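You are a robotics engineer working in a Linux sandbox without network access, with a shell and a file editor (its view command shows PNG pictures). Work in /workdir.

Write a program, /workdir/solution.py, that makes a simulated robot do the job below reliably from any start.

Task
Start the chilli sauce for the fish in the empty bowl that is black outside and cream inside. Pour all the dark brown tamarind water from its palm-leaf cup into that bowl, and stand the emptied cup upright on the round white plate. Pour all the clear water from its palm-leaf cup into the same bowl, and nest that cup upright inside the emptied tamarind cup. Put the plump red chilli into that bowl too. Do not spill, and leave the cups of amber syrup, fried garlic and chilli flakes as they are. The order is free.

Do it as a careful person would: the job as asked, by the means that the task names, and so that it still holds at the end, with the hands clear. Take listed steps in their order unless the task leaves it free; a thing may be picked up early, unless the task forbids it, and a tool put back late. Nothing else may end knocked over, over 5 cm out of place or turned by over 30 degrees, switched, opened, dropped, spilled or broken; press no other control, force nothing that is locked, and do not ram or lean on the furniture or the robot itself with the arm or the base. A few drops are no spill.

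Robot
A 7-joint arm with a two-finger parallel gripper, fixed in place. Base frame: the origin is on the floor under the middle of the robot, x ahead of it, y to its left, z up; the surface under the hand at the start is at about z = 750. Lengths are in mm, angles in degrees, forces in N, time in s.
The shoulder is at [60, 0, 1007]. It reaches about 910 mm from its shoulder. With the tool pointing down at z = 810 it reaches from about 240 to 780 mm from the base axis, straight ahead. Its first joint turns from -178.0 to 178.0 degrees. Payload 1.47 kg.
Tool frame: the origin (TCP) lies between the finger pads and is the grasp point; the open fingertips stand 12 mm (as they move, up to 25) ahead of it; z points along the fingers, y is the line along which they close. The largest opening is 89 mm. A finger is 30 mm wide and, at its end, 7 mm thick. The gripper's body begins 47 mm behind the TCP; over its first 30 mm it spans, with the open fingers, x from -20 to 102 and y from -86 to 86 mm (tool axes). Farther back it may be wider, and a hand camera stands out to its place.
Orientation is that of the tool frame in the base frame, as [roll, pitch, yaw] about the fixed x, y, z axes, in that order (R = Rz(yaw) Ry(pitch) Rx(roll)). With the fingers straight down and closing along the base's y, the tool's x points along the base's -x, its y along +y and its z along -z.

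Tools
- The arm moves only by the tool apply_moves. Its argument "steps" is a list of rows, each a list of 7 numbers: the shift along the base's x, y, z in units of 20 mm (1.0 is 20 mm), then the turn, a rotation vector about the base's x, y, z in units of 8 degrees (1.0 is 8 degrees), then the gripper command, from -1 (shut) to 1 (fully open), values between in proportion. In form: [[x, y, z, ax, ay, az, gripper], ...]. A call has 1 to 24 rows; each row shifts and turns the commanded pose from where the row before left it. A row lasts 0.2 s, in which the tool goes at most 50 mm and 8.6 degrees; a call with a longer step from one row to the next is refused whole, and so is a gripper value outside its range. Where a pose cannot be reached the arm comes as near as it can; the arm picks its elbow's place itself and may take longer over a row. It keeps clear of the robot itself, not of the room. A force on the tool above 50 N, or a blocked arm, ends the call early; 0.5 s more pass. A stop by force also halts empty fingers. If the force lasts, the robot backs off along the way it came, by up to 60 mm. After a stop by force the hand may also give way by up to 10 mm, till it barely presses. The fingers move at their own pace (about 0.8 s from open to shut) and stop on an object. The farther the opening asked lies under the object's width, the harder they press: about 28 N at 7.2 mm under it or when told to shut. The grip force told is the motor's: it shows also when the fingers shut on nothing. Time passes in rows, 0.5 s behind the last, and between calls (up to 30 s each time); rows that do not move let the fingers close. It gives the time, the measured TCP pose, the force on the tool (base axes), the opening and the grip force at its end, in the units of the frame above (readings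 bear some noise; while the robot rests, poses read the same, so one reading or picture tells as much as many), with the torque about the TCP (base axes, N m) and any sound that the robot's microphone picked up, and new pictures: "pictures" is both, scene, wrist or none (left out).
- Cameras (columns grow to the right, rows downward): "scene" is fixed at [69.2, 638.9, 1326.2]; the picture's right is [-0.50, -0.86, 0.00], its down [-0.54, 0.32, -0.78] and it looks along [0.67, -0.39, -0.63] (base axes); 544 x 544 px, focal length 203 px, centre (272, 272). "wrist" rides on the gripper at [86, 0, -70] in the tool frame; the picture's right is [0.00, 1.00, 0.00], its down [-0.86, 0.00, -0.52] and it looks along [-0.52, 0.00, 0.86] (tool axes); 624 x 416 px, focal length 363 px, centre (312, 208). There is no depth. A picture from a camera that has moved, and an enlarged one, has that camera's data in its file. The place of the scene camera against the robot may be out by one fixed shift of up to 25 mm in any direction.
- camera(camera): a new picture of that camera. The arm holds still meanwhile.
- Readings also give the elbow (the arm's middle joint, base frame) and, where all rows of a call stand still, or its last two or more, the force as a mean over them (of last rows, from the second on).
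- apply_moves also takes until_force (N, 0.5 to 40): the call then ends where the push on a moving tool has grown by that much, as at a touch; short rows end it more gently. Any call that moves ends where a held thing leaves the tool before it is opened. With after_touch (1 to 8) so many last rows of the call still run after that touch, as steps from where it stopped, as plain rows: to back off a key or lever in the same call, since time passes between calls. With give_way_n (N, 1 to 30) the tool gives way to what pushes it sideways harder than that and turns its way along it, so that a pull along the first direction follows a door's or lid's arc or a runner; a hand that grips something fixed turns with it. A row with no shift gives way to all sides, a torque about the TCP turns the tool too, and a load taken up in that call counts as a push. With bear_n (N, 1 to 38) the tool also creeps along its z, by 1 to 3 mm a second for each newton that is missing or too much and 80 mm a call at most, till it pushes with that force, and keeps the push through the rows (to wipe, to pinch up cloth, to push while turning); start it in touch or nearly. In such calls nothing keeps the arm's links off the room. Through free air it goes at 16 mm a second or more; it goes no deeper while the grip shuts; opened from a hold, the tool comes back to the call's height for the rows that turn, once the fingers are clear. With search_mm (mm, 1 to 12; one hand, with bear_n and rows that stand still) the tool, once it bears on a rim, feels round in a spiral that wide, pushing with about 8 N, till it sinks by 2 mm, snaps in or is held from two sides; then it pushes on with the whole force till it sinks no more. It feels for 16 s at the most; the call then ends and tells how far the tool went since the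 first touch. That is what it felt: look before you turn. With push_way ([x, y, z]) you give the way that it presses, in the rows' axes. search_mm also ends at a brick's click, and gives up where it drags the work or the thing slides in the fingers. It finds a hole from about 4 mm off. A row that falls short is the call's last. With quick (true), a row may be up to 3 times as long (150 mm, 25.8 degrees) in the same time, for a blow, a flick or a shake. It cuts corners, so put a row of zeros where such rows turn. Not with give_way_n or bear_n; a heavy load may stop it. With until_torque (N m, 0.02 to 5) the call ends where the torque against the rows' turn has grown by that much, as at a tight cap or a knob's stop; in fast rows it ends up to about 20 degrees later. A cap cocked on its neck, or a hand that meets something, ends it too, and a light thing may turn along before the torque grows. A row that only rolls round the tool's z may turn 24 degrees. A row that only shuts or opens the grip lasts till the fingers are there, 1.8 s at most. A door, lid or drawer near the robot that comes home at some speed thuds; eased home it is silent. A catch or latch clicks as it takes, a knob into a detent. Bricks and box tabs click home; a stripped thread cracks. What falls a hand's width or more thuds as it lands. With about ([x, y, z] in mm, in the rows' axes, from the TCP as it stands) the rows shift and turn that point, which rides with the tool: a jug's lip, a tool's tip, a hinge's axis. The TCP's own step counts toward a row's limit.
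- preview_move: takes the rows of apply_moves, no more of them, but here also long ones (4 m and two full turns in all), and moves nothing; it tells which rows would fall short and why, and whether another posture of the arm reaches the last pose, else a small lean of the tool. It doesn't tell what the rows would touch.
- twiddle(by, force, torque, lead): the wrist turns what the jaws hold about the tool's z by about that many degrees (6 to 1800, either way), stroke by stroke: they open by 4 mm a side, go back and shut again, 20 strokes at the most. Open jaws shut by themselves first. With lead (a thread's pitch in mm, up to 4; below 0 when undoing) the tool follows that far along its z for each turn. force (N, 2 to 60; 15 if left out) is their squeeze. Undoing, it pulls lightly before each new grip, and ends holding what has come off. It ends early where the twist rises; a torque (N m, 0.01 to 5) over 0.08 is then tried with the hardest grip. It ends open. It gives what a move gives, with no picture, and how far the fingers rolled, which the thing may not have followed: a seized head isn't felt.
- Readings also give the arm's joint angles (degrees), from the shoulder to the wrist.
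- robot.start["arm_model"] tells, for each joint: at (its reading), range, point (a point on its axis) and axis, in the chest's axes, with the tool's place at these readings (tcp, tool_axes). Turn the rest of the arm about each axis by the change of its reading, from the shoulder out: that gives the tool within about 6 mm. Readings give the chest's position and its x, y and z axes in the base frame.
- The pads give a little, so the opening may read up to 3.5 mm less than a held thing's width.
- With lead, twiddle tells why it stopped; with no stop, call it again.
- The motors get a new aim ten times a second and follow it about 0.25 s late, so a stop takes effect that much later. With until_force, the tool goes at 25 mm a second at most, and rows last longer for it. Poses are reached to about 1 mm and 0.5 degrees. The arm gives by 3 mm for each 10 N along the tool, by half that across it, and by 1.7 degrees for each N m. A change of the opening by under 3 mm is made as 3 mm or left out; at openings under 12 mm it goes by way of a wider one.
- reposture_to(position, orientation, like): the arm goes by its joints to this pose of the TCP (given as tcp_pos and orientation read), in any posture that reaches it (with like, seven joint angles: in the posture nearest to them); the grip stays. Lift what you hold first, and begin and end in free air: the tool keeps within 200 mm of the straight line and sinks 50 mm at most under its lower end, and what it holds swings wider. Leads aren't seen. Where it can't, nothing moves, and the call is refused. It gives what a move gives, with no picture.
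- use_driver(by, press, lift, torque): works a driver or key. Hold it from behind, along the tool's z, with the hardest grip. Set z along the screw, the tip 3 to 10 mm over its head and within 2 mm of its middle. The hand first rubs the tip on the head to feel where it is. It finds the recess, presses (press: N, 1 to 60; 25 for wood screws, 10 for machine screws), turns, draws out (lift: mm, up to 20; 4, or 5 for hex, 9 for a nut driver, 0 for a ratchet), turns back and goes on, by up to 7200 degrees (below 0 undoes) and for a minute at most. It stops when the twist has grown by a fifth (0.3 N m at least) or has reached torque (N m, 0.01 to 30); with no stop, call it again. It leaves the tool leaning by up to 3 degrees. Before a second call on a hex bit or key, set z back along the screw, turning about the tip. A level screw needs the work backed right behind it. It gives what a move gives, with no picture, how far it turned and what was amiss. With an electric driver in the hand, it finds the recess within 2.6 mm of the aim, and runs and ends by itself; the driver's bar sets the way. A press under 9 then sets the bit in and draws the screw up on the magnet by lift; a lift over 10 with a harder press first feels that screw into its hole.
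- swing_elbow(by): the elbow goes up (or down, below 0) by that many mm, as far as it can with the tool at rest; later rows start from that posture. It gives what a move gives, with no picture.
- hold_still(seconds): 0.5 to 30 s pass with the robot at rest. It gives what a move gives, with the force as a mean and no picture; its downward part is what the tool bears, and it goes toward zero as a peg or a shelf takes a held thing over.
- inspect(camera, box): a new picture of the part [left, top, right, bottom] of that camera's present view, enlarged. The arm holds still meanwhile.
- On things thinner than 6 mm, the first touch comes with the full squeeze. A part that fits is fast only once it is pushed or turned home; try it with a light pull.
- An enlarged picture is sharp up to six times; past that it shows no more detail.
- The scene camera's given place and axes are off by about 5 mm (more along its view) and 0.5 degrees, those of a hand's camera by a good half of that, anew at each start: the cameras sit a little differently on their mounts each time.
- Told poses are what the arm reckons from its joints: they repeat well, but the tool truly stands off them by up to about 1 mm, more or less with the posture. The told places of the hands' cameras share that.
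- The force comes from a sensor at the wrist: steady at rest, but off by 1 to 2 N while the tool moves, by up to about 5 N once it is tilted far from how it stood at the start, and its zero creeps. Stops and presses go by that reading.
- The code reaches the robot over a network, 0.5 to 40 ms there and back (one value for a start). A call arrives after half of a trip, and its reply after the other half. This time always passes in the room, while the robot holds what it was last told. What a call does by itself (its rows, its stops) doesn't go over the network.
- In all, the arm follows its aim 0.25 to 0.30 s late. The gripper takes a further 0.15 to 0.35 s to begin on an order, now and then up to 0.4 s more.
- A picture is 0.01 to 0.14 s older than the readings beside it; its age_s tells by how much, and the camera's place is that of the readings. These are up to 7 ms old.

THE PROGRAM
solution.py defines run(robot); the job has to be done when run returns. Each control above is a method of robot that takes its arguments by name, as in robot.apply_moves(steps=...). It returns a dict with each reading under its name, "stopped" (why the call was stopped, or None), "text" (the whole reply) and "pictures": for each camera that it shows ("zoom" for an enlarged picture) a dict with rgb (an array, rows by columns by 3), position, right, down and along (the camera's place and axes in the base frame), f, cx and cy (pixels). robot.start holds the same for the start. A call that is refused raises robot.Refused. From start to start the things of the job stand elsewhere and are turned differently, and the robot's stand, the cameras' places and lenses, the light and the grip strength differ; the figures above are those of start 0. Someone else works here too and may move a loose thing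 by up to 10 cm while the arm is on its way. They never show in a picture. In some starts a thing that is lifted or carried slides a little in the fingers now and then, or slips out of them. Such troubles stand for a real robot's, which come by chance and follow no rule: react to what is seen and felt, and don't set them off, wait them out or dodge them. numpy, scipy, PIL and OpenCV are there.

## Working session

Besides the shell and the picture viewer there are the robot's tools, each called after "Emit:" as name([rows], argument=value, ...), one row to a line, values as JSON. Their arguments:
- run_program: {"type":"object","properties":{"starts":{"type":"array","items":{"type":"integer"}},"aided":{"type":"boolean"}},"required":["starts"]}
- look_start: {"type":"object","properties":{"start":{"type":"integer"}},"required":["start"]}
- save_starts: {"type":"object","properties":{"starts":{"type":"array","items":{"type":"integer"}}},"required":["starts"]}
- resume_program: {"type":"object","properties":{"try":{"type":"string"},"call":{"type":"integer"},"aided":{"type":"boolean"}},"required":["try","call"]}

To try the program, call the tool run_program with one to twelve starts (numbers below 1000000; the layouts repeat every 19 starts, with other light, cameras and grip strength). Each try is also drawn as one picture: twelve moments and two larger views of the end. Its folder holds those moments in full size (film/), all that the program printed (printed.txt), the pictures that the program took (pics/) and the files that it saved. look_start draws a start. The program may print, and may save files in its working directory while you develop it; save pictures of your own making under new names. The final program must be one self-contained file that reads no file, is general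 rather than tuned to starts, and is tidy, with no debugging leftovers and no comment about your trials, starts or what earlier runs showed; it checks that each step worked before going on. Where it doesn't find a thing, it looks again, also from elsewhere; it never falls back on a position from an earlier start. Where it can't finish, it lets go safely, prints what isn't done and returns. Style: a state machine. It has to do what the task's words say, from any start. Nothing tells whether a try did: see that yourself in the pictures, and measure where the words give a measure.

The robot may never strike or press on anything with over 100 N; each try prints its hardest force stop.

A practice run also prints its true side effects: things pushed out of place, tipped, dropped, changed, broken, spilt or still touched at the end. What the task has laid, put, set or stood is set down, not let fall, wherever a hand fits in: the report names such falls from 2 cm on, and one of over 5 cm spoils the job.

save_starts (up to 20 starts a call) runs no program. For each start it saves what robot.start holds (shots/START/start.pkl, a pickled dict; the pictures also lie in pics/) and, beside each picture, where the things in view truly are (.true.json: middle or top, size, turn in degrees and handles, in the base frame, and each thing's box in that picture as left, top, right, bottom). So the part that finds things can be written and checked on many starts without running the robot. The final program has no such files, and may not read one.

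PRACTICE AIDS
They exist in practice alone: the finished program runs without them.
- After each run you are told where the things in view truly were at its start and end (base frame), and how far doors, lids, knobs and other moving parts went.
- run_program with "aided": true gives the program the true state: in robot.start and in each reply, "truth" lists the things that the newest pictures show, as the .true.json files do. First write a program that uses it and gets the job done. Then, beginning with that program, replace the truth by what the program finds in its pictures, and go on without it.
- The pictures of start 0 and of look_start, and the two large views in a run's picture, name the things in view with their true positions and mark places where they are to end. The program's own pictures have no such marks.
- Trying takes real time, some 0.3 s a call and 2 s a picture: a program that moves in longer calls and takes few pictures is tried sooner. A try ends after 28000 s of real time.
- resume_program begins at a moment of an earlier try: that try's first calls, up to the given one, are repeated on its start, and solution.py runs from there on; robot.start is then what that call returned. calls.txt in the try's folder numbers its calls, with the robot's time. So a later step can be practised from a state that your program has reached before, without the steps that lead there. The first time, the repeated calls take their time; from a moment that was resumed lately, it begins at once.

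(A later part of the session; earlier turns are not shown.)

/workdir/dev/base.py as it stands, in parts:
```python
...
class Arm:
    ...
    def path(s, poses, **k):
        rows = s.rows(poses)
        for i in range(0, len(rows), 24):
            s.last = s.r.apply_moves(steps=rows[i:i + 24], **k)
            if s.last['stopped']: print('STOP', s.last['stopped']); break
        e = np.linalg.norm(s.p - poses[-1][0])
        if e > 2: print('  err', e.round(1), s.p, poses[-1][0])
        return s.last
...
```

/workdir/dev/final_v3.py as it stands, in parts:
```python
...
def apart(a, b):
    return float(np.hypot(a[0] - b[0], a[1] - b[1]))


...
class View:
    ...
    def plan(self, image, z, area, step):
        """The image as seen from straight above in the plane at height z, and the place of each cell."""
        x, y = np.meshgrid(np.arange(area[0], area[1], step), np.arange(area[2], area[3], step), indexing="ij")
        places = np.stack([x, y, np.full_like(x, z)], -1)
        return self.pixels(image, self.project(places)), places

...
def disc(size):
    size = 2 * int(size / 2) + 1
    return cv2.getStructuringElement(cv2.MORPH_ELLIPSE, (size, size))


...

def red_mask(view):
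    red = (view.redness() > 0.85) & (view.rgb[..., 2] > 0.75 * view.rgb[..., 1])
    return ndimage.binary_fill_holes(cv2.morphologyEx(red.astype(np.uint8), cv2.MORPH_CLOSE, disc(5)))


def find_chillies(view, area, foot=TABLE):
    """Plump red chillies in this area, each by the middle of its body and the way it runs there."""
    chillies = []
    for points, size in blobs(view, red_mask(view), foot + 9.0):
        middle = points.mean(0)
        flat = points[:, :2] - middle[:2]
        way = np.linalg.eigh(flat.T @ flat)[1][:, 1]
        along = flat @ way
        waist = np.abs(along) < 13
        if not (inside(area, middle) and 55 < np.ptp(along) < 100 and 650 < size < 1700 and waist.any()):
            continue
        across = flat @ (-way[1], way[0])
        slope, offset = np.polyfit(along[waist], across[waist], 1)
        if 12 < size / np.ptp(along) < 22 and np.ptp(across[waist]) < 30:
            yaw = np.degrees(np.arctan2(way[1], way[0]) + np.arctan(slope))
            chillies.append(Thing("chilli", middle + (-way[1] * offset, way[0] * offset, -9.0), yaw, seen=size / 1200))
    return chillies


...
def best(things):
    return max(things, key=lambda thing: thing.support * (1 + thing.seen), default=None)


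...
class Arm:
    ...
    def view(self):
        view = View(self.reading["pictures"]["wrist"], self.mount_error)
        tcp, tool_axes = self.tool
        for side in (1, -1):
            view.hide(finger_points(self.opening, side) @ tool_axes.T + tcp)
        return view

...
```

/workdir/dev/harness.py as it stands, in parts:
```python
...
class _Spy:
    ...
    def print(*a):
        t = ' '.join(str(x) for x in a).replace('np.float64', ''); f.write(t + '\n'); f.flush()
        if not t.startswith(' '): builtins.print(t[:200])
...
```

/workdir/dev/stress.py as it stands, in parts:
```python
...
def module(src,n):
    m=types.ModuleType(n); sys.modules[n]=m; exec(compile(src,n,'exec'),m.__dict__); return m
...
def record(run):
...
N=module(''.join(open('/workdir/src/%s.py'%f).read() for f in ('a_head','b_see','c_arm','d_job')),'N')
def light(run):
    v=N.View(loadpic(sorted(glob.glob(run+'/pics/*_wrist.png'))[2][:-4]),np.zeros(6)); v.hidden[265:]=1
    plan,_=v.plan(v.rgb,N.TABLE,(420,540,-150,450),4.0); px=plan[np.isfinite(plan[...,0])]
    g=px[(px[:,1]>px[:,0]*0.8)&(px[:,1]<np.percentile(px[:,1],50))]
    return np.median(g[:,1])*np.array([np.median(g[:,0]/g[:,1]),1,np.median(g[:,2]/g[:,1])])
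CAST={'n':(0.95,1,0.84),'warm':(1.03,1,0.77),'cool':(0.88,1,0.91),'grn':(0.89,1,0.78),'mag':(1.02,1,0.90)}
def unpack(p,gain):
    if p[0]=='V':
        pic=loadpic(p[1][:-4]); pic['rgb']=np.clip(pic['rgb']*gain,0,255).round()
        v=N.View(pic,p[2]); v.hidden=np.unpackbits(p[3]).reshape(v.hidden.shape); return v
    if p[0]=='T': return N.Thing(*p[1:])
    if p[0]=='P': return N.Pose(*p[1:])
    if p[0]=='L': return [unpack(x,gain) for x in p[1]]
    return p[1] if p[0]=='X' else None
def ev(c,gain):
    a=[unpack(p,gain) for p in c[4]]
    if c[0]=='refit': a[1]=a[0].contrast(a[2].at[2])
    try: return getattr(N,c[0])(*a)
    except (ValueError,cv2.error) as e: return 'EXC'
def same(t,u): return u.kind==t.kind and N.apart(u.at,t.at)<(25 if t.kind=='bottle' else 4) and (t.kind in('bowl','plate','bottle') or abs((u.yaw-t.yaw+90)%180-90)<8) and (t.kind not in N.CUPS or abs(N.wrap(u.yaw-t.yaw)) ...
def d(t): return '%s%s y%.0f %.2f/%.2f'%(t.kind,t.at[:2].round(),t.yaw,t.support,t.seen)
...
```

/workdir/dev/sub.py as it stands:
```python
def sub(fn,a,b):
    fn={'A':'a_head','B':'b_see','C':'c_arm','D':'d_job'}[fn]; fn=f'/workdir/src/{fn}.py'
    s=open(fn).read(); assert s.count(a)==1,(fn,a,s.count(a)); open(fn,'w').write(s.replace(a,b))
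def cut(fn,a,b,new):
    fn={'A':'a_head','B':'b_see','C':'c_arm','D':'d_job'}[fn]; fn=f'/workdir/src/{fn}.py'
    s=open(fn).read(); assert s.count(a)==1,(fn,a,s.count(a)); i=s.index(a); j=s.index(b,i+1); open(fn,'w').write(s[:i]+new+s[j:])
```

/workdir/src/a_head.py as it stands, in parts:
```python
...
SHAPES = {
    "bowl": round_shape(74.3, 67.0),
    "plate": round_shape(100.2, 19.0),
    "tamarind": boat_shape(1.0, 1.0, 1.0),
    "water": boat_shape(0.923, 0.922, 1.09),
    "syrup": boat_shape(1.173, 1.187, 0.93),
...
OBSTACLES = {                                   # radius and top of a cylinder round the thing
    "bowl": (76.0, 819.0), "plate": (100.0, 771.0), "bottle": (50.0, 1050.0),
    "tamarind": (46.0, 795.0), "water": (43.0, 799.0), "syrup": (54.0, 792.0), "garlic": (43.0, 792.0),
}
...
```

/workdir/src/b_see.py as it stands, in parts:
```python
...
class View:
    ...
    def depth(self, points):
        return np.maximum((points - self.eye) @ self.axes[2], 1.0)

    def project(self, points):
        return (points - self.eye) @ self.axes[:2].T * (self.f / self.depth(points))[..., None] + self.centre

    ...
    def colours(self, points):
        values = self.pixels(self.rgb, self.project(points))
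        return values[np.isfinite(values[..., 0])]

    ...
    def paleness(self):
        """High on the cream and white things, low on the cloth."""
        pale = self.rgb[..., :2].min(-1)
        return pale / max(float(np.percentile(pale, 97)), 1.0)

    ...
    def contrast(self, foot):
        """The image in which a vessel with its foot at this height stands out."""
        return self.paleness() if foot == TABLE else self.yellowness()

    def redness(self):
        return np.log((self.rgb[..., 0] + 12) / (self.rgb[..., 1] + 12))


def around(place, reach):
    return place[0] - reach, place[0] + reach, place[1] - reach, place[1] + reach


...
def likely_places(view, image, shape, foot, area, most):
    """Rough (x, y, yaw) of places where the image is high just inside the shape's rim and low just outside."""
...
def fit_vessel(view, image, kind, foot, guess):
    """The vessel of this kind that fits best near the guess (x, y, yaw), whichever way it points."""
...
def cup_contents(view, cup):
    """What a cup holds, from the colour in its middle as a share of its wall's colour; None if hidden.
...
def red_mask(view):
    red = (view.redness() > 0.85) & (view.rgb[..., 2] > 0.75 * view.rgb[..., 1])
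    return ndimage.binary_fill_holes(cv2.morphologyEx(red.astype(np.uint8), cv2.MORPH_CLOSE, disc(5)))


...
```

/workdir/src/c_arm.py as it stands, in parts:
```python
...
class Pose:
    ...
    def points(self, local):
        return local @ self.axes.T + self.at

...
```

```bash
cd /workdir && grep "find_chillies" /tmp/stress.txt | cut -c1-110; grep "refit\|find_dishes.*LOST\|find_cups.*LOST\|fits_better\|likeness" /tmp/stress.txt | cut -c1-140; grep is_bare /tmp/stress.txt | grep "110warm" | cut -c1-80
```

```text
1074 110cool find_chillies #16 pick/chilli LOST chilli[395. -75.] y133 1.00/0.77
1074 110grn find_chillies #16 pick/chilli LOST chilli[395. -75.] y133 1.00/0.77
1074 55n find_chillies #16 pick/chilli LOST chilli[395. -75.] y133 1.00/0.77
1074 55cool find_chillies #14 pick/chilli LOST chilli[393. -75.] y138 1.00/0.90
1074 55cool find_chillies #16 pick/chilli LOST chilli[395. -75.] y133 1.00/0.77
1074 135n find_chillies #16 pick/chilli LOST chilli[395. -75.] y133 1.00/0.77
2008 110cool find_chillies #8 survey/None LOST chilli[ 409. -147.] y-178 1.00/0.63
2008 110grn find_chillies #8 survey/None LOST chilli[ 409. -147.] y-178 1.00/0.63
2008 55n find_chillies #8 survey/None LOST chilli[ 409. -147.] y-178 1.00/0.63
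2008 55cool find_chillies #8 survey/None LOST chilli[ 409. -147.] y-178 1.00/0.63
2008 135n find_chillies #8 survey/None LOST chilli[ 409. -147.] y-178 1.00/0.63
2011 55cool find_chillies #16 pick/chilli LOST chilli[ 567. -174.] y57 1.00/0.88
2010 110warm find_chillies #8 survey/None NEW chilli[ 327. -270.] y84 1.00/0.61
2010 110mag find_chillies #8 survey/None NEW chilli[ 327. -270.] y84 1.00/0.61
2010 55cool find_chillies #8 survey/None LOST chilli[ 324. -283.] y71 1.00/0.81
2012 110warm find_chillies #11 pick/chilli LOST chilli[ 278. -176.] y122 1.00/0.85
2012 110warm find_chillies #16 pick/chilli LOST chilli[ 279. -177.] y117 1.00/0.73
2012 110cool find_chillies #11 pick/chilli LOST chilli[ 278. -176.] y122 1.00/0.85
2012 110cool find_chillies #16 pick/chilli LOST chilli[ 279. -177.] y117 1.00/0.73
2012 110grn find_chillies #11 pick/chilli LOST chilli[ 278. -176.] y122 1.00/0.85
2012 110grn find_chillies #16 pick/chilli LOST chilli[ 279. -177.] y117 1.00/0.73
2012 110mag find_chillies #11 pick/chilli LOST chilli[ 278. -176.] y122 1.00/0.85
2012 110mag find_chillies #16 pick/chilli LOST chilli[ 279. -177.] y117 1.00/0.73
2012 55cool find_chillies #16 pick/chilli LOST chilli[ 279. -177.] y117 1.00/0.73
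2012 135n find_chillies #8 survey/None LOST chilli[ 280. -177.] y120 1.00/0.72
2012 135n find_chillies #11 pick/chilli LOST chilli[ 278. -176.] y122 1.00/0.85
2012 135n find_chillies #14 pick/chilli LOST chilli[ 278. -176.] y120 1.00/0.88
2012 135n find_chillies #16 pick/chilli LOST chilli[ 279. -177.] y117 1.00/0.73
2013 110warm find_chillies #8 survey/None LOST chilli[ 401. -252.] y64 1.00/0.84
2013 110cool find_chillies #8 survey/None LOST chilli[ 401. -252.] y64 1.00/0.84
2013 110grn find_chillies #8 survey/None LOST chilli[ 401. -252.] y64 1.00/0.84
2013 110mag find_chillies #8 survey/None LOST chilli[ 401. -252.] y64 1.00/0.84
2013 135n find_chillies #8 survey/None LOST chilli[ 400. -254.] y60 1.00/0.88
2013 135n find_chillies #8 survey/None LOST chilli[ 401. -252.] y64 1.00/0.84
2013 135n find_chillies #11 pick/chilli LOST chilli[ 400. -254.] y61 1.00/0.94
2013 135n find_chillies #14 pick/chilli LOST chilli[ 399. -257.] y57 1.00/0.91
65 135n find_chillies #8 survey/None LOST chilli[ 398. -242.] y134 1.00/0.85
65 135n find_chillies #11 pick/chilli LOST chilli[ 398. -242.] y136 1.00/0.94
65 135n find_chillies #14 pick/chilli LOST chilli[ 400. -244.] y139 1.00/0.93
2002 55cool find_chillies #16 pick/chilli LOST chilli[ 572. -137.] y70 1.00/0.89
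2004 110cool find_chillies #8 survey/None LOST chilli[ 420. -180.] y113 1.00/0.85
2004 110grn find_chillies #8 survey/None LOST chilli[ 420. -180.] y113 1.00/0.85
2004 110mag find_chillies #8 survey/None LOST chilli[ 420. -180.] y113 1.00/0.85
2004 55cool find_chillies #8 survey/None LOST chilli[ 420. -180.] y113 1.00/0.85
2004 135n find_chillies #8 survey/None LOST chilli[ 420. -180.] y113 1.00/0.85
2004 135n find_chillies #11 pick/chilli LOST chilli[ 421. -181.] y113 1.00/0.92
2004 135n find_chillies #14 pick/chilli LOST chilli[ 410. -246.] y102 1.00/0.83
2005 110cool find_chillies #16 pick/chilli LOST chilli[395. -75.] y133 1.00/0.72
2005 55cool find_chillies #14 pick/chilli LOST chilli[392. -74.] y140 1.00/0.86
2005 55cool find_chillies #16 pick/chilli LOST chilli[395. -75.] y133 1.00/0.72
2005 135n find_chillies #14 pick/chilli LOST chilli[392. -74.] y140 1.00/0.86
2005 135n find_chillies #16 pick/chilli LOST chilli[395. -75.] y133 1.00/0.72
1074 110warm refit #151 nest/water GONE tamarind[380. 471.] y-33 0.97/0.50 -> tamarind[384. 473.] y-56 0.74/0.54
1074 110mag refit #117 nest/water GONE tamarind[379. 469.] y-35 0.97/0.51 -> tamarind[379. 469.] y-35 0.49/0.51
1074 135n refit #117 nest/water GONE tamarind[379. 469.] y-35 0.97/0.51 -> tamarind[379. 469.] y-34 0.00/0.50
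1074 135n refit #151 nest/water GONE tamarind[380. 471.] y-33 0.97/0.50 -> tamarind[379. 469.] y-34 0.00/0.50
2006 135n refit #119 nest/water GONE tamarind[473. 535.] y-40 0.97/0.53 -> tamarind[475. 537.] y-50 0.55/0.53
2006 135n find_dishes #226 check/None LOST bowl[344. 178.] y-0 0.98/1.00
2008 135n find_cups #35 pick/tamarind LOST tamarind[512. 340.] y-90 0.92/1.00
2008 135n refit #116 nest/water GONE tamarind[306. 333.] y-37 0.95/0.57 -> tamarind[305. 333.] y-39 0.45/0.57
2008 135n refit #150 nest/water GONE tamarind[307. 334.] y-36 0.96/0.56 -> tamarind[306. 334.] y-39 0.00/0.56
2009 110warm refit #152 nest/water GONE tamarind[372. 447.] y-36 0.96/0.58 -> tamarind[380. 441.] y-33 0.84/0.51
2009 110cool refit #152 nest/water GONE tamarind[372. 447.] y-36 0.96/0.58 -> tamarind[372. 447.] y-36 0.57/0.58
2009 110mag refit #152 nest/water GONE tamarind[372. 447.] y-36 0.96/0.58 -> tamarind[384. 440.] y-34 0.71/0.51
2009 135n refit #118 nest/water GONE tamarind[375. 445.] y-36 0.96/0.56 -> tamarind[374. 446.] y-36 0.47/0.56
2009 135n refit #152 nest/water GONE tamarind[372. 447.] y-36 0.96/0.58 -> tamarind[375. 446.] y-35 0.00/0.56
2011 135n find_cups #8 survey/None LOST tamarind[457. 211.] y-172 0.94/1.00
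2011 135n find_cups #8 survey/None LOST water[605. 142.] y-174 0.94/1.00
2011 135n find_cups #73 pick/water LOST water[606. 142.] y-175 0.93/1.00
2012 110cool refit #119 nest/water GONE tamarind[396. 480.] y-36 0.96/0.54 -> tamarind[396. 479.] y-39 0.53/0.53
2012 110cool refit #153 nest/water GONE tamarind[395. 478.] y-37 0.96/0.53 -> tamarind[396. 478.] y-38 0.52/0.53
2012 110cool refit #184 nest/water GONE tamarind[396. 479.] y-37 0.96/0.54 -> tamarind[398. 484.] y-11 0.35/0.56
2012 110mag refit #119 nest/water GONE tamarind[396. 480.] y-36 0.96/0.54 -> tamarind[396. 479.] y-40 0.37/0.53
2012 110mag refit #153 nest/water GONE tamarind[395. 478.] y-37 0.96/0.53 -> tamarind[396. 479.] y-36 0.43/0.53
2012 110mag refit #184 nest/water GONE tamarind[396. 479.] y-37 0.96/0.54 -> tamarind[398. 483.] y-21 0.37/0.56
2012 135n find_dishes #8 survey/None LOST bowl[441. -85.] y4 0.99/1.00
2012 135n refit #119 nest/water GONE tamarind[396. 480.] y-36 0.96/0.54 -> tamarind[396. 479.] y-35 0.00/0.54
2012 135n refit #153 nest/water GONE tamarind[395. 478.] y-37 0.96/0.53 -> tamarind[396. 479.] y-35 0.00/0.51
2012 135n fits_better #154 nest/water True -> False
2012 135n refit #184 nest/water GONE tamarind[396. 479.] y-37 0.96/0.54 -> tamarind[396. 479.] y-35 0.00/0.54
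2012 135n refit #186 nest/water GONE tamarind[396. 478.] y-37 0.95/0.46 -> tamarind[397. 478.] y-36 0.65/0.44
2013 110mag refit #206 nest/water GONE tamarind[314. 392.] y147 0.97/0.51 -> tamarind[314. 393.] y148 0.58/0.51
2013 110mag fits_better #247 park/water False -> True
2013 135n find_dishes #8 survey/None LOST plate[315. 391.] y0 0.99/0.91
2013 135n find_cups #8 survey/None LOST water[591. 202.] y-36 0.96/0.99
2013 135n refit #119 nest/water GONE tamarind[314. 392.] y148 0.97/0.51 -> tamarind[317. 400.] y160 0.33/0.53
2013 135n refit #148 nest/water GONE tamarind[314. 392.] y147 0.97/0.51 -> tamarind[317. 399.] y160 0.34/0.53
2013 135n refit #177 nest/water GONE tamarind[314. 392.] y147 0.97/0.51 -> tamarind[314. 393.] y147 0.51/0.51
2013 135n likeness #180 nest/water 0.71 -> 0.35
2013 135n refit #206 nest/water GONE tamarind[314. 392.] y147 0.97/0.51 -> tamarind[314. 392.] y148 0.00/0.50
2013 135n refit #235 nest/water GONE tamarind[314. 392.] y148 0.97/0.51 -> tamarind[318. 403.] y170 0.31/0.56
2013 135n likeness #238 nest/water 0.72 -> 0.33
2013 135n fits_better #247 park/water False -> True
2013 135n refit #269 nest/water GONE tamarind[313. 392.] y148 0.97/0.51 -> tamarind[312. 392.] y147 0.64/0.51
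2013 135n likeness #272 nest/water 0.71 -> 0.30
2013 135n likeness #275 nest/water 0.72 -> 0.34
2013 135n likeness #277 nest/water 0.72 -> 0.32
58 135n find_cups #8 survey/None LOST tamarind[619. 212.] y5 0.96/1.00
58 135n refit #119 nest/water GONE tamarind[405. 217.] y121 0.96/0.56 -> tamarind[406. 217.] y122 0.54/0.57
65 110warm refit #162 nest/water GONE tamarind[356. 322.] y135 0.97/0.53 -> tamarind[353. 323.] y127 0.54/0.56
65 110cool fits_better #171 park/water False -> True
65 110cool fits_better #205 park/water False -> True
65 110mag fits_better #171 park/water False -> True
65 110mag fits_better #205 park/water False -> True
65 55cool fits_better #171 park/water False -> True
65 55cool fits_better #205 park/water False -> True
65 135n find_dishes #33 lay_chilli/chilli LOST bowl[271. -89.] y12 1.00/0.80
65 135n refit #128 nest/water GONE tamarind[357. 319.] y135 0.97/0.51 -> tamarind[357. 320.] y136 0.64/0.54
65 135n refit #162 nest/water GONE tamarind[356. 322.] y135 0.97/0.53 -> tamarind[356. 320.] y135 0.00/0.51
65 135n fits_better #171 park/water False -> True
65 135n refit #193 nest/water GONE tamarind[356. 322.] y135 0.97/0.53 -> tamarind[357. 323.] y137 0.34/0.53
65 135n fits_better #205 park/water False -> True
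65 135n refit #227 nest/water GONE tamarind[356. 321.] y135 0.97/0.54 -> tamarind[356. 322.] y137 0.38/0.54
65 135n likeness #230 nest/water 0.65 -> 0.39
65 135n likeness #233 nest/water 0.66 -> 0.40
2000 135n refit #121 nest/water GONE tamarind[382. 496.] y-33 0.96/0.57 -> tamarind[382. 496.] y-32 0.00/0.57
2000 135n refit #155 nest/water GONE tamarind[382. 495.] y-33 0.96/0.57 -> tamarind[382. 495.] y-32 0.00/0.57
2000 135n likeness #158 nest/water 0.48 -> 0.37
2000 135n likeness #161 nest/water 0.47 -> 0.35
2000 135n likeness #163 nest/water 0.46 -> 0.33
2002 135n likeness #157 nest/water 0.43 -> 0.36
2002 135n likeness #159 nest/water 0.42 -> 0.35
2001 135n find_cups #74 pick/water LOST water[530. -58.] y87 0.93/1.00
2001 135n refit #125 nest/water GONE tamarind[305. 350.] y144 0.95/0.54 -> tamarind[306. 351.] y142 0.58/0.56
2001 135n refit #183 nest/water GONE tamarind[305. 350.] y144 0.95/0.54 -> tamarind[305. 350.] y145 0.00/0.54
2004 110mag refit #160 nest/water GONE tamarind[380. 296.] y132 0.96/0.54 -> tamarind[380. 297.] y131 0.59/0.54
2004 135n refit #126 nest/water GONE tamarind[380. 295.] y132 0.96/0.56 -> tamarind[375. 301.] y142 0.25/0.54
2004 135n refit #128 nest/water GONE tamarind[380. 295.] y131 0.96/0.46 -> tamarind[382. 298.] y121 0.38/0.46
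2004 135n refit #160 nest/water GONE tamarind[380. 296.] y132 0.96/0.54 -> tamarind[384. 296.] y152 0.00/0.56
2005 110warm refit #117 nest/water GONE tamarind[377. 469.] y-35 0.97/0.51 -> tamarind[381. 468.] y-38 0.94/0.53
2005 110mag refit #117 nest/water GONE tamarind[377. 469.] y-35 0.97/0.51 -> tamarind[377. 468.] y-35 0.52/0.51
2005 135n find_cups #8 survey/None LOST water[667. 183.] y-54 0.96/1.00
2005 135n refit #117 nest/water GONE tamarind[377. 469.] y-35 0.97/0.51 -> tamarind[377. 469.] y-34 0.00/0.47
2005 135n refit #151 nest/water GONE tamarind[377. 469.] y-35 0.97/0.51 -> tamarind[381. 470.] y-32 0.00/0.51
2013 110warm is_bare #94 park/water True -> False
2013 110warm is_bare #94 park/water True -> False
2013 110warm is_bare #125 park/water True -> False
2013 110warm is_bare #125 park/water True -> False
2013 110warm is_bare #125 park/water True -> False
2013 110warm is_bare #212 park/water True -> False
2013 110warm is_bare #212 park/water True -> False
2013 110warm is_bare #212 park/water True -> False
2013 110warm is_bare #212 park/water True -> False
65 110warm is_bare #202 park/water True -> False
65 110warm is_bare #202 park/water True -> False
65 110warm is_bare #202 park/water True -> False
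65 110warm is_bare #202 park/water True -> False
65 110warm is_bare #202 park/water True -> False
65 110warm is_bare #202 park/water True -> False
```

```bash
cd /workdir && cat > dev/chv.py <<'E'
import sys; sys.argv=['x','1n','all']
exec(open('/workdir/dev/stress.py').read().split("if __name__")[0])
rows=[]
for run,n,g,cast in (('078_start1074',16,55,'cool'),('078_start1074',14,55,'cool'),('078_start2012',11,110,'warm'),('078_start2012',16,110,'warm'),('078_start2011',16,55,'cool'),('076_start2004',14,135,'n'),('078_start2013',11,135,'n'),('078_start65',14,135,'n')):
    run='runs/'+run; c=[c for c in record(run) if c[0]=='find_chillies' and c[1]==n][0]
    t=ev(c,np.ones(3))[0]; row=[]
    for gain in (np.ones(3),g*np.array(CAST[cast])/light(run)):
        v=unpack(c[4][0],gain); u=v.project(t.at+N.UP*9).astype(int); r=int(60*v.f/v.depth(t.at))
        def crop(im): return cv2.resize(cv2.getRectSubPix(im.astype(np.float32),(2*r,2*r),tuple(map(float,u))),(200,200))
        row+=[crop(v.rgb)[...,::-1],np.dstack([crop(np.clip(v.redness()*180,0,255))]*3),np.dstack([crop(N.red_mask(v)*255.*(1-v.hidden))]*3)]
    rows.append(np.hstack(row))
cv2.imwrite('/tmp/a.png',np.vstack(rows).astype(np.uint8))
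E
python3 dev/chv.py
```

```text
(no output)
```

View /tmp/a.png

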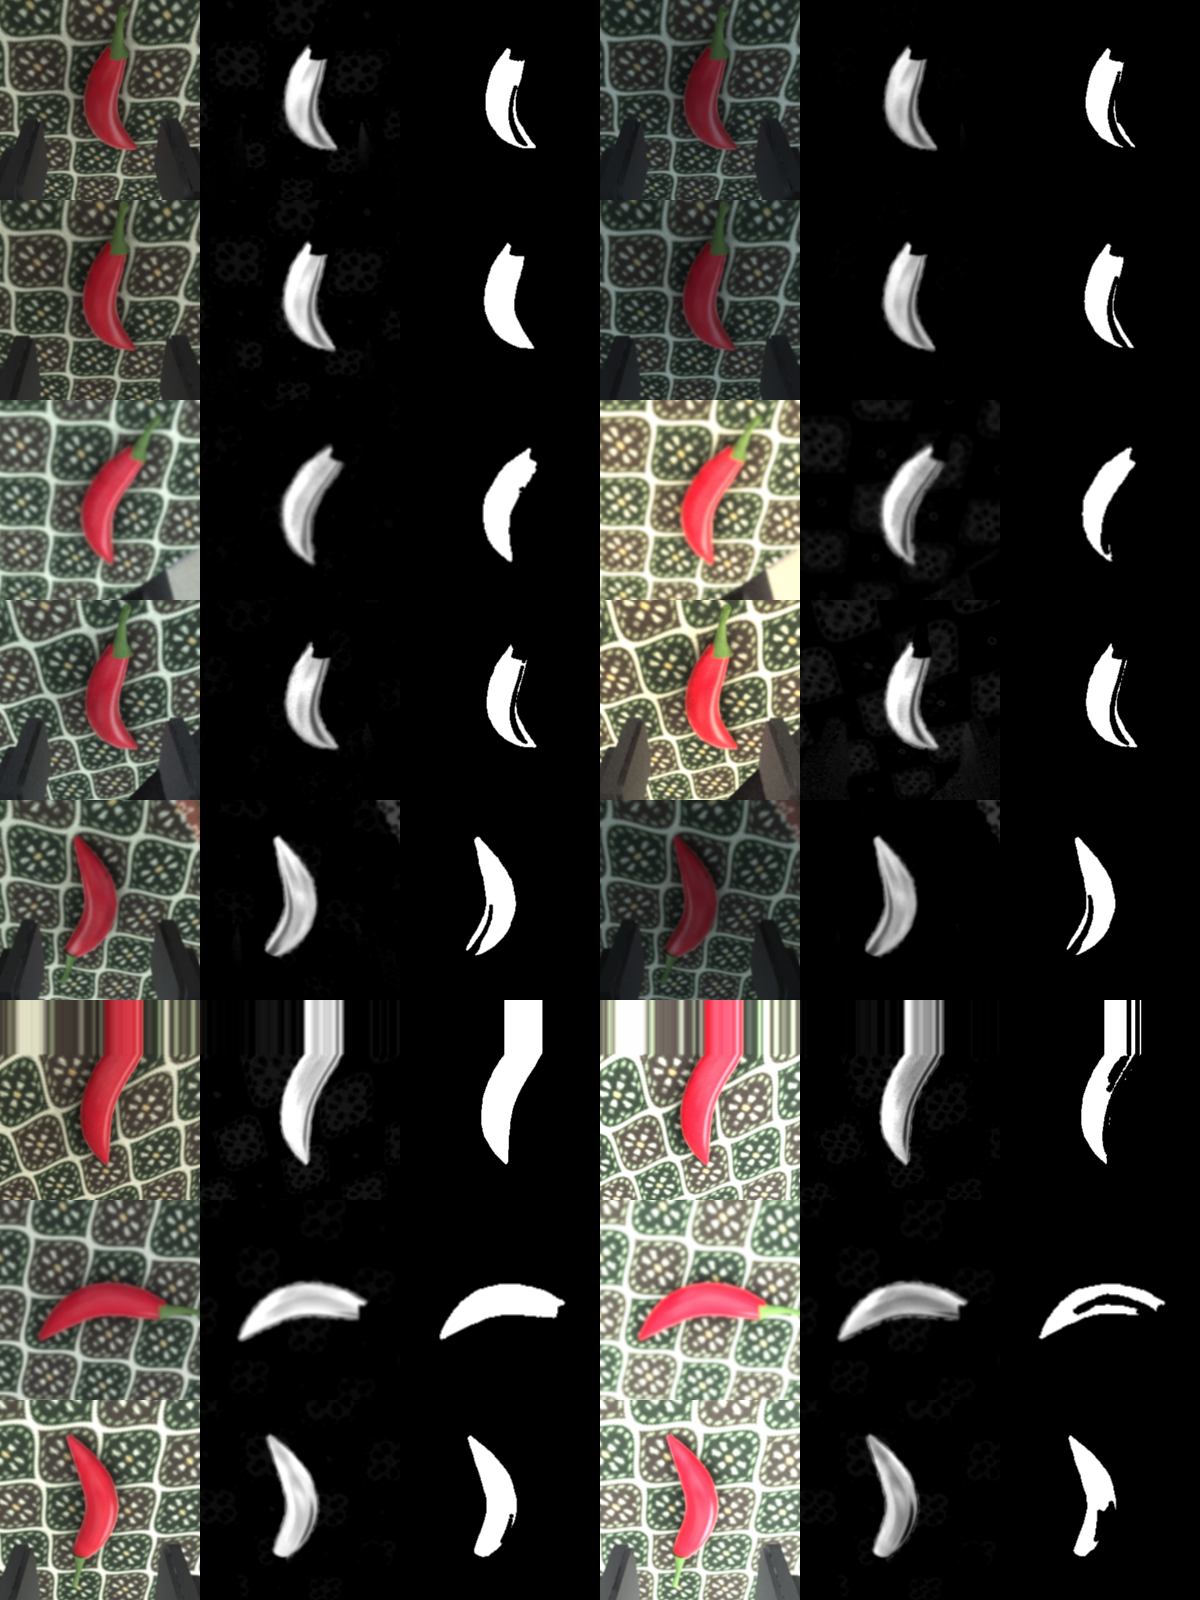

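```bash
cd /workdir && python3 - <<'E'
import sys; sys.path.insert(0,'dev')
from sub import *
cut('B','def red_mask(view):','def find_chillies','''def red_mask(view):
    """Chilli red, with the paler highlights beside it; the reddish cloth has too little blue to count."""
    redness, green, blue = view.redness(), view.rgb[..., 1], view.rgb[..., 2]
    deep = ((redness > 0.85) & (blue > 0.75 * green)).astype(np.uint8)
    red = deep | (cv2.dilate(deep, disc(13)) & (redness > 0.5) & (blue > 0.95 * green))
    return ndimage.binary_fill_holes(cv2.morphologyEx(red, cv2.MORPH_CLOSE, disc(5)))


''')
E
cat > dev/chs.py <<'E'
import sys; runs=sys.argv[1:]; sys.argv=['x','1n','all']
exec(open('/workdir/dev/stress.py').read().split("if __name__")[0])
O=module(open('dev/final_v3.py').read(),'O')
def one(run):
    out=[]; l0=light(run)
    for c in record(run):
        if c[0]!='find_chillies': continue
        a=[unpack(p,np.ones(3)) for p in c[4]]; ref=O.best(O.find_chillies(*a))
        for g,cast in [(0,'real'),(110,'warm'),(110,'cool'),(110,'mag'),(135,'n'),(135,'cool'),(55,'cool'),(55,'warm')]:
            gain=np.ones(3) if not g else g*np.array(CAST[cast])/l0
            a=[unpack(p,gain) for p in c[4]]; new=N.find_chillies(*a); old=O.find_chillies(*a)
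            v=a[0]; plan,_=v.plan(((v.redness()>0.5)&(v.rgb[...,2]>0.95*v.rgb[...,1])).astype(np.float32),750,(620,680,80,200),2.)
            out.append((run[9:],c[1],'%d%s'%(g,cast),ref,old,new,np.nanmean(plan) if np.isfinite(plan).any() else np.nan))
    return [(a,b,c,*[[(t.at,t.yaw,t.seen) for t in x] for x in ([ref] if ref else [],old,new)],p) for a,b,c,ref,old,new,p in out]
if __name__=='__main__':
    with Pool(2) as p: R=sum(p.map(one,runs,1),[])
    for k in dict.fromkeys(r[2] for r in R):
        S=[r for r in R if r[2]==k]; T=[r for r in S if r[3]]
        D=np.array([(N.apart(r[3][0][0],r[5][0][0]),abs((r[3][0][1]-r[5][0][1]+90)%180-90),r[5][0][2]) for r in T if r[5]])
        print(k,len(T),'old lost',sum(not r[4] for r in T),'new lost',[(r[0],r[1]) for r in T if not r[5]],'extra',[(r[0],r[1],r[5][0][0].round()[:2]) for r in S if len(r[5])>len(r[3])],'\n   shift,yaw,size',np.percentile(D,[0,50,100],axis=0).round(2).T.tolist(),'cloth leak %.3f'%np.nanmax([r[6] for r in S]))
E
export OMP_NUM_THREADS=1 OPENBLAS_NUM_THREADS=1; time python3 dev/chs.py runs/078_* runs/076_start200[012457] 2>&1 | cut -c1-400
```

```text
0real 75 old lost 0 new lost [] extra [('start2010', 8, array([ 326., -270.]))] 
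   shift,yaw,size [[0.09, 0.61, 2.96], [0.02, 0.83, 7.11], [0.7, 1.05, 1.19]] cloth leak 0.000
110warm 75 old lost 3 new lost [] extra [('start2010', 8, array([ 326., -270.]))] 
   shift,yaw,size [[0.02, 0.38, 2.73], [0.01, 0.65, 6.54], [0.67, 0.97, 1.08]] cloth leak 0.000
110cool 75 old lost 7 new lost [] extra [('start2010', 8, array([ 326., -270.]))] 
   shift,yaw,size [[0.04, 0.44, 2.89], [0.02, 0.83, 6.74], [0.71, 1.04, 1.23]] cloth leak 0.000
110mag 75 old lost 4 new lost [] extra [('start2010', 8, array([ 326., -270.])), ('start2000', 8, array([303.,  24.]))] 
   shift,yaw,size [[0.05, 0.69, 3.08], [0.01, 1.19, 9.01], [0.76, 1.11, 1.31]] cloth leak 0.000
135n 75 old lost 18 new lost [] extra [('start2010', 8, array([ 326., -270.]))] 
   shift,yaw,size [[0.14, 0.67, 2.98], [0.05, 0.97, 7.51], [0.7, 1.03, 1.18]] cloth leak 0.000
135cool 75 old lost 19 new lost [] extra [('start2010', 8, array([ 326., -270.]))] 
   shift,yaw,size [[0.06, 0.55, 2.95], [0.0, 0.97, 7.71], [0.71, 1.03, 1.23]] cloth leak 0.000
55cool 75 old lost 10 new lost [] extra [('start2010', 8, array([ 326., -270.]))] 
   shift,yaw,size [[0.08, 0.4, 2.78], [0.04, 0.68, 7.23], [0.7, 1.02, 1.19]] cloth leak 0.000
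55warm 75 old lost 0 new lost [] extra [('start2010', 8, array([ 326., -270.]))] 
   shift,yaw,size [[0.08, 0.47, 2.8], [0.01, 0.75, 6.33], [0.67, 0.95, 1.06]] cloth leak 0.000
real	0m13.529s
user	0m25.201s
sys	0m0.350s
```

```bash
cd /workdir && cat > dev/bare.py <<'E'
import sys; runs=sys.argv[1:]; sys.argv=['x','1n','all']
exec(open('/workdir/dev/stress.py').read().split("if __name__")[0])
def f(v,place):
    plan,places=v.plan(v.paleness(),N.TABLE+10,N.around(place,65.),2.5)
    near=np.linalg.norm(places[...,:2]-place[:2],axis=-1)<65
    solid=cv2.morphologyEx(np.nan_to_num(plan),cv2.MORPH_OPEN,N.disc(7))
    return np.isnan(plan[near]).mean(),solid[near].max(),np.percentile(solid[near&np.isfinite(plan)],25) if np.isfinite(plan[near]).any() else 0
LS=[(0,'real'),(55,'n'),(110,'warm'),(135,'n')]
def one(run):
    out=[]; l0=light(run); calls=record(run); seen=set()
    things=[t for c in calls if c[2]=='survey' and c[0] in('find_cups','find_dishes') for t in ev(c,np.ones(3))]
    things=[N.best([t for t in things if t.kind==k]) for k in ('bowl','plate','syrup','garlic')]
    for c in calls:
        if c[0]!='is_bare': continue
        for g,cast in LS:
            gain=np.ones(3) if not g else g*np.array(CAST[cast])/l0
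            v=unpack(c[4][0],gain); out.append(('bare',g,*f(v,c[4][1][1])))
            if (c[1],g) in seen: continue
            seen.add((c[1],g))
            for t in things:
                if t:
                    to=c[4][1][1]-t.at; to/=np.linalg.norm(to)
                    for k in (0,N.OBSTACLES[t.kind][0]+35): out.append((t.kind+str(int(k>0)),g,*f(v,t.at+to*k)))
    return out
if __name__=='__main__':
    with Pool(2) as p: R=[r for r in sum(p.map(one,runs,1),[]) if r[2]<0.15]
    np.set_printoptions(precision=2,linewidth=170)
    for k in sorted({r[0] for r in R}):
        for g,_ in LS:
            A=np.array([r[3:] for r in R if r[0]==k and r[1]==g]); q=[0,5,50,95,100]
            print(k,g,len(A),'max',np.percentile(A[:,0],q),'max-low',np.percentile(A[:,0]-A[:,1],q),'low',np.percentile(A[:,1],q))
E
cat > dev/emp.py <<'E'
import sys; runs=sys.argv[1:]; sys.argv=['x','1n','all']
exec(open('/workdir/dev/stress.py').read().split("if __name__")[0])
def one(run):
    l0=light(run)
    for c in record(run):
        if c[0]!='find_emptied_cups': continue
        a=N.best(ev(c,np.ones(3)))
        if not a: continue
        for g,cast in [(110,'warm'),(110,'cool'),(110,'mag'),(135,'n'),(55,'cool')]:
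            b=N.best(ev(c,g*np.array(CAST[cast])/l0))
            if not b or not same(a,b): print(run[9:],g,cast,c[1],c[2],c[3],d(a),'->',b and d(b),flush=True)
if __name__=='__main__':
    with Pool(2) as p: p.map(one,runs,1)
E
export OMP_NUM_THREADS=1 OPENBLAS_NUM_THREADS=1; python3 dev/bare.py runs/078_* runs/076_start200[012457] 2>&1 | cut -c1-400; time python3 dev/emp.py runs/078_* runs/076_start200[012457] 2>&1 | cut -c1-200 > /tmp/emp.txt; wc -l /tmp/emp.txt; grep -v "135 n" /tmp/emp.txt | head -50;  grep "135 n" /tmp/emp.txt | grep -v "None$" | head -30
```

```text
bare 0 548 max [0.29 0.3  0.34 0.43 0.55] max-low [0.04 0.06 0.09 0.17 0.27] low [0.2  0.22 0.25 0.28 0.32]
bare 55 548 max [0.28 0.3  0.34 0.43 0.56] max-low [0.04 0.06 0.09 0.17 0.27] low [0.2  0.22 0.25 0.28 0.32]
bare 110 548 max [0.33 0.35 0.44 0.59 0.68] max-low [0.06 0.08 0.13 0.23 0.29] low [0.24 0.26 0.31 0.4  0.43]
bare 135 548 max [0.38 0.4  0.51 0.72 0.83] max-low [0.06 0.08 0.14 0.28 0.33] low [0.28 0.31 0.37 0.48 0.52]
bowl0 0 11 max [0.69 0.72 0.99 1.04 1.04] max-low [0.59 0.62 0.8  0.84 0.86] low [0.09 0.1  0.19 0.2  0.21]
bowl0 55 11 max [0.69 0.73 0.99 1.04 1.04] max-low [0.59 0.63 0.8  0.84 0.86] low [0.09 0.1  0.19 0.2  0.21]
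bowl0 110 11 max [0.82 0.88 1.   1.   1.  ] max-low [0.69 0.7  0.73 0.81 0.82] low [0.11 0.12 0.25 0.3  0.31]
bowl0 135 11 max [0.91 0.96 1.   1.   1.  ] max-low [0.63 0.63 0.7  0.85 0.85] low [0.13 0.14 0.3  0.37 0.37]
bowl1 0 29 max [0.28 0.29 0.33 0.94 1.02] max-low [0.08 0.09 0.13 0.75 0.85] low [0.17 0.18 0.2  0.21 0.21]
bowl1 55 29 max [0.28 0.29 0.33 0.94 1.02] max-low [0.08 0.09 0.13 0.74 0.86] low [0.17 0.18 0.2  0.21 0.21]
bowl1 110 29 max [0.37 0.37 0.46 0.99 1.  ] max-low [0.12 0.12 0.17 0.74 0.8 ] low [0.2  0.22 0.25 0.32 0.34]
bowl1 135 29 max [0.42 0.44 0.52 1.   1.  ] max-low [0.14 0.15 0.19 0.72 0.77] low [0.23 0.26 0.29 0.38 0.39]
garlic0 0 14 max [0.86 0.91 1.03 1.07 1.08] max-low [0.6  0.65 0.75 0.81 0.81] low [0.24 0.25 0.26 0.29 0.3 ]
garlic0 55 14 max [0.83 0.88 1.03 1.07 1.09] max-low [0.58 0.63 0.75 0.81 0.82] low [0.24 0.24 0.26 0.29 0.3 ]
garlic0 110 14 max [1.   1.   1.   1.02 1.02] max-low [0.62 0.65 0.69 0.76 0.76] low [0.26 0.26 0.3  0.35 0.38]
garlic0 135 14 max [1. 1. 1. 1. 1.] max-low [0.53 0.58 0.63 0.69 0.69] low [0.31 0.31 0.37 0.42 0.47]
garlic1 0 27 max [0.33 0.38 0.43 0.61 1.03] max-low [0.12 0.14 0.16 0.38 0.8 ] low [0.21 0.22 0.25 0.27 0.27]
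garlic1 55 27 max [0.34 0.38 0.43 0.6  1.03] max-low [0.14 0.14 0.16 0.37 0.79] low [0.2  0.22 0.24 0.27 0.27]
garlic1 110 27 max [0.37 0.4  0.62 0.76 1.  ] max-low [0.14 0.15 0.24 0.46 0.71] low [0.24 0.25 0.29 0.41 0.43]
garlic1 135 27 max [0.46 0.48 0.74 0.86 1.  ] max-low [0.18 0.19 0.29 0.5  0.65] low [0.27 0.3  0.35 0.5  0.52]
plate0 0 5 max [0.99 0.99 1.01 1.01 1.01] max-low [0.27 0.27 0.27 0.28 0.28] low [0.72 0.72 0.73 0.74 0.74]
plate0 55 5 max [0.99 0.99 1.   1.01 1.01] max-low [0.26 0.26 0.27 0.28 0.28] low [0.72 0.72 0.73 0.74 0.74]
plate0 110 5 max [1. 1. 1. 1. 1.] max-low [0.   0.03 0.14 0.17 0.17] low [0.83 0.83 0.86 0.97 1.  ]
plate0 135 5 max [1. 1. 1. 1. 1.] max-low [0.00e+00 0.00e+00 3.22e-06 4.73e-03 5.75e-03] low [0.99 1.   1.   1.   1.  ]
plate1 0 27 max [0.3  0.51 1.   1.05 1.18] max-low [0.08 0.27 0.76 0.85 0.94] low [0.19 0.2  0.22 0.25 0.29]
plate1 55 27 max [0.3  0.51 1.   1.05 1.18] max-low [0.07 0.27 0.76 0.84 0.95] low [0.19 0.2  0.22 0.25 0.29]
plate1 110 27 max [0.32 0.53 1.   1.   1.  ] max-low [0.08 0.25 0.71 0.75 0.75] low [0.24 0.25 0.28 0.35 0.38]
plate1 135 27 max [0.36 0.56 1.   1.   1.  ] max-low [0.09 0.24 0.66 0.71 0.72] low [0.27 0.27 0.33 0.41 0.45]
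354 /tmp/emp.txt
start1074 110 mag 69 stand tamarind tamarind[379. 469.] y-34 0.97/1.00 -> None
start2006 110 warm 108 pick water water[379. 374.] y-129 0.81/1.00 -> None
start1074 110 warm 106 pick water water[558. 375.] y39 0.88/1.00 -> None
start2006 110 cool 108 pick water water[379. 374.] y-129 0.81/1.00 -> water[381. 376.] y53 0.83/1.00
start2006 110 mag 108 pick water water[379. 374.] y-129 0.81/1.00 -> None
start1074 110 mag 106 pick water water[558. 375.] y39 0.88/1.00 -> None
start2006 55 cool 108 pick water water[379. 374.] y-129 0.81/1.00 -> None
start2006 110 warm 110 pick water water[381. 377.] y52 0.93/1.00 -> None
start2006 110 mag 110 pick water water[381. 377.] y52 0.93/1.00 -> None
start1074 110 warm 108 pick water water[559. 376.] y39 0.91/1.00 -> None
start1074 110 mag 108 pick water water[559. 376.] y39 0.91/1.00 -> None
start1074 55 cool 108 pick water water[559. 376.] y39 0.91/1.00 -> None
start2006 110 warm 137 pick water water[380. 375.] y-131 0.85/1.00 -> None
start1074 110 warm 140 pick water water[556. 375.] y37 0.85/1.00 -> None
start2006 110 mag 137 pick water water[380. 375.] y-131 0.85/1.00 -> None
start1074 110 mag 140 pick water water[556. 375.] y37 0.85/1.00 -> None
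start2006 55 cool 137 pick water water[380. 375.] y-131 0.85/1.00 -> None
start2006 110 warm 139 pick water water[382. 378.] y50 0.93/1.00 -> water[377. 378.] y-124 0.72/1.00
start2006 110 mag 139 pick water water[382. 378.] y50 0.93/1.00 -> None
start1074 110 warm 142 pick water water[557. 376.] y37 0.90/1.00 -> None
start1074 110 mag 142 pick water water[557. 376.] y37 0.90/1.00 -> None
start1074 55 cool 142 pick water water[557. 376.] y37 0.90/1.00 -> None
start2006 110 warm 166 pick water water[377. 375.] y-130 0.87/1.00 -> None
start2006 110 mag 166 pick water water[377. 375.] y-130 0.87/1.00 -> None
start1074 110 warm 171 pick water water[556. 376.] y36 0.84/1.00 -> None
start1074 110 mag 171 pick water water[556. 376.] y36 0.84/1.00 -> None
start2006 110 warm 168 pick water water[379. 378.] y50 0.91/1.00 -> None
start2006 110 mag 168 pick water water[379. 378.] y50 0.91/1.00 -> None
start1074 110 warm 173 pick water water[557. 378.] y36 0.90/1.00 -> None
start1074 110 cool 173 pick water water[557. 378.] y36 0.90/1.00 -> None
start1074 110 mag 173 pick water water[557. 378.] y36 0.90/1.00 -> None
start1074 55 cool 173 pick water water[557. 378.] y36 0.90/1.00 -> None
start2006 110 warm 197 pick water water[380. 374.] y-131 0.85/1.00 -> None
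start2006 110 mag 197 pick water water[380. 374.] y-131 0.85/1.00 -> None
start2006 55 cool 197 pick water water[380. 374.] y-131 0.85/1.00 -> None
start2006 110 warm 199 pick water water[382. 377.] y50 0.93/1.00 -> None
start2006 110 mag 199 pick water water[382. 377.] y50 0.93/1.00 -> None
start2008 110 mag 68 stand tamarind tamarind[306. 333.] y-36 0.97/1.00 -> None
start2008 110 warm 105 pick water water[480. 400.] y-90 0.85/1.00 -> None
start2008 110 mag 105 pick water water[480. 400.] y-90 0.85/1.00 -> None
start2008 55 cool 105 pick water water[480. 400.] y-90 0.85/1.00 -> None
start2009 110 mag 70 stand tamarind tamarind[375. 446.] y-35 0.97/1.00 -> None
start2009 110 warm 107 pick water water[455. 276.] y-145 0.83/1.00 -> None
start2009 110 mag 107 pick water water[455. 276.] y-145 0.83/1.00 -> None
start2009 55 cool 107 pick water water[455. 276.] y-145 0.83/1.00 -> None
start2008 110 warm 139 pick water water[479. 400.] y-91 0.85/1.00 -> None
start2008 110 mag 139 pick water water[479. 400.] y-91 0.85/1.00 -> None
start2008 55 cool 139 pick water water[479. 400.] y-91 0.85/1.00 -> None
start2009 110 warm 109 pick water water[456. 276.] y-145 0.92/1.00 -> None
start2009 110 mag 109 pick water water[456. 276.] y-145 0.92/1.00 -> None
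start2008 135 n 139 pick water water[479. 400.] y-91 0.93/1.00 -> water[479. 402.] y89 0.87/1.00
start2011 135 n 141 pick water water[529. 351.] y-144 0.87/1.00 -> water[471. 519.] y124 0.76/0.60
start2013 135 n 166 pick water water[481. 300.] y37 0.92/1.00 -> water[480. 298.] y-142 0.85/1.00
start2013 135 n 258 pick water water[478. 301.] y-144 0.92/1.00 -> water[480. 303.] y35 0.84/1.00
start2007 135 n 105 pick water water[356. 275.] y-136 0.85/1.00 -> water[470. 140.] y-159 0.73/0.60
real	3m24.470s
user	6m34.824s
sys	0m2.475s
```

```bash
cd /workdir && cat > dev/emp2.py <<'E'
import sys; sys.argv=['x','1n','all']
exec(open('/workdir/dev/stress.py').read().split("if __name__")[0])
rows=[]
for run,n in (('078_start2006',108),('078_start2006',110),('078_start1074',108),('078_start2008',105)):
    run='runs/'+run; c=[c for c in record(run) if c[0]=='find_emptied_cups' and c[1]==n and c[4][2][1]==750][0]; row=[]
    t=N.best(ev(c,np.ones(3)))
    for g,cast in ((0,''),(55,'cool'),(110,'warm')):
        gain=g*np.array(CAST[cast])/light(run) if g else np.ones(3)
        v,kind,foot,area,last=[unpack(p,gain) for p in c[4]]; im=v.contrast(foot)
        gs=N.likely_places(v,im,N.SHAPES[kind],foot,area,4)+[(*last.at[:2],last.yaw)]
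        out=cv2.UMat(v.rgb[...,::-1].astype(np.uint8)).get()
        for q in gs:
            if N.apart(q,t.at)<30:
                cup=N.fit_vessel(v,im,kind,foot,q); rim=N.SHAPES[kind].rim
                wall=v.colours(cup.points(rim*(0.88,0.88,0.9))); middle=v.colours(cup.points(np.vstack([rim*(s,s,0)+N.UP*16 for s in (0.1,0.2,0.3,0.38)])))
                cream=np.percentile(wall,70,axis=0)
                print(run[9:],n,g,cast,np.round(q),d(cup),N.cup_contents(v,cup),cream.round(),(np.median(middle,0)/cream).round(2),'%.3f'%(np.median(np.abs(middle[4:,1]-middle[:-4,1]))/cream[1]))
                for u in v.project(cup.points(rim)): cv2.circle(out,tuple(map(int,u)),1,(0,0,255),-1)
        u=v.project(t.at+N.UP*30); r=int(75*v.f/v.depth(t.at)); row.append(cv2.resize(cv2.getRectSubPix(out,(2*r,2*r),tuple(map(float,u))),(330,330)))
    rows.append(np.hstack(row))
cv2.imwrite('/tmp/a.png',np.vstack(rows))
E
python3 dev/emp2.py
```

```text
start2006 108 0  [379. 374.  60.] water[380. 375.] y51 0.92/1.00 water [205. 202. 178.] [0.74 0.74 0.73] 0.008
start2006 108 0  [380. 374.  49.] water[380. 375.] y51 0.92/1.00 water [205. 202. 178.] [0.74 0.74 0.73] 0.008
start2006 108 55 cool [379. 374.  60.] water[380. 375.] y51 0.94/1.00 water [131. 139. 132.] [0.74 0.74 0.73] 0.009
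start2006 108 55 cool [380. 374.  49.] water[380. 375.] y51 0.94/1.00 water [131. 139. 133.] [0.74 0.74 0.73] 0.009
start2006 108 110 warm [379. 374.  60.] water[380. 375.] y51 0.92/1.00 water [255. 255. 224.] [0.89 0.81 0.73] 0.009
start2006 108 110 warm [380. 374.  49.] water[380. 375.] y51 0.92/1.00 water [255. 255. 224.] [0.89 0.81 0.73] 0.009
start2006 110 0  [379. 374.  45.] water[379. 375.] y51 0.92/1.00 water [203. 199. 176.] [0.7  0.7  0.68] 0.012
start2006 110 0  [380. 375.  51.] water[379. 375.] y51 0.92/1.00 water [203. 200. 176.] [0.7  0.69 0.68] 0.012
start2006 110 55 cool [379. 374.  45.] water[379. 375.] y51 0.93/1.00 water [129. 138. 132.] [0.7  0.69 0.68] 0.012
start2006 110 55 cool [380. 375.  51.] water[379. 375.] y51 0.93/1.00 water [129. 138. 131.] [0.7  0.69 0.68] 0.012
start2006 110 110 warm [379. 374.  45.] water[379. 375.] y51 0.91/1.00 water [255. 255. 223.] [0.83 0.75 0.68] 0.013
start2006 110 110 warm [380. 375.  51.] water[379. 375.] y51 0.91/1.00 water [255. 255. 223.] [0.83 0.75 0.68] 0.013
start1074 108 0  [557. 374.  45.] water[557. 375.] y39 0.94/1.00 water [187. 180. 156.] [0.69 0.69 0.67] 0.017
start1074 108 0  [558. 375.  39.] water[557. 375.] y39 0.93/1.00 water [187. 180. 156.] [0.69 0.69 0.67] 0.017
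start1074 108 55 cool [557. 374.  45.] water[557. 375.] y39 0.94/1.00 water [133. 141. 134.] [0.69 0.69 0.67] 0.017
start1074 108 55 cool [558. 375.  39.] water[557. 375.] y39 0.94/1.00 water [132. 140. 134.] [0.69 0.69 0.67] 0.017
start1074 108 110 warm [557. 374.  45.] water[557. 375.] y39 0.92/1.00 water [255. 255. 227.] [0.84 0.76 0.67] 0.018
start1074 108 110 warm [558. 375.  39.] water[557. 375.] y39 0.92/1.00 water [255. 255. 227.] [0.84 0.76 0.67] 0.018
start2008 105 0  [480. 399.  90.] water[480. 400.] y-91 0.93/1.00 water [245. 232. 193.] [0.75 0.75 0.74] 0.012
start2008 105 0  [481. 400. -91.] water[480. 400.] y-91 0.93/1.00 water [245. 232. 193.] [0.75 0.75 0.74] 0.012
start2008 105 55 cool [480. 402.  90.] water[480. 400.] y-91 0.93/1.00 water [136. 147. 139.] [0.75 0.75 0.74] 0.012
start2008 105 55 cool [481. 400. -91.] water[480. 400.] y-91 0.94/1.00 water [136. 147. 139.] [0.75 0.75 0.74] 0.012
start2008 105 110 warm [480. 399.  90.] water[480. 400.] y-91 0.92/1.00 water [255. 255. 236.] [0.94 0.86 0.74] 0.014
start2008 105 110 warm [481. 400. -91.] water[480. 400.] y-90 0.92/1.00 water [255. 255. 236.] [0.94 0.86 0.74] 0.014
```

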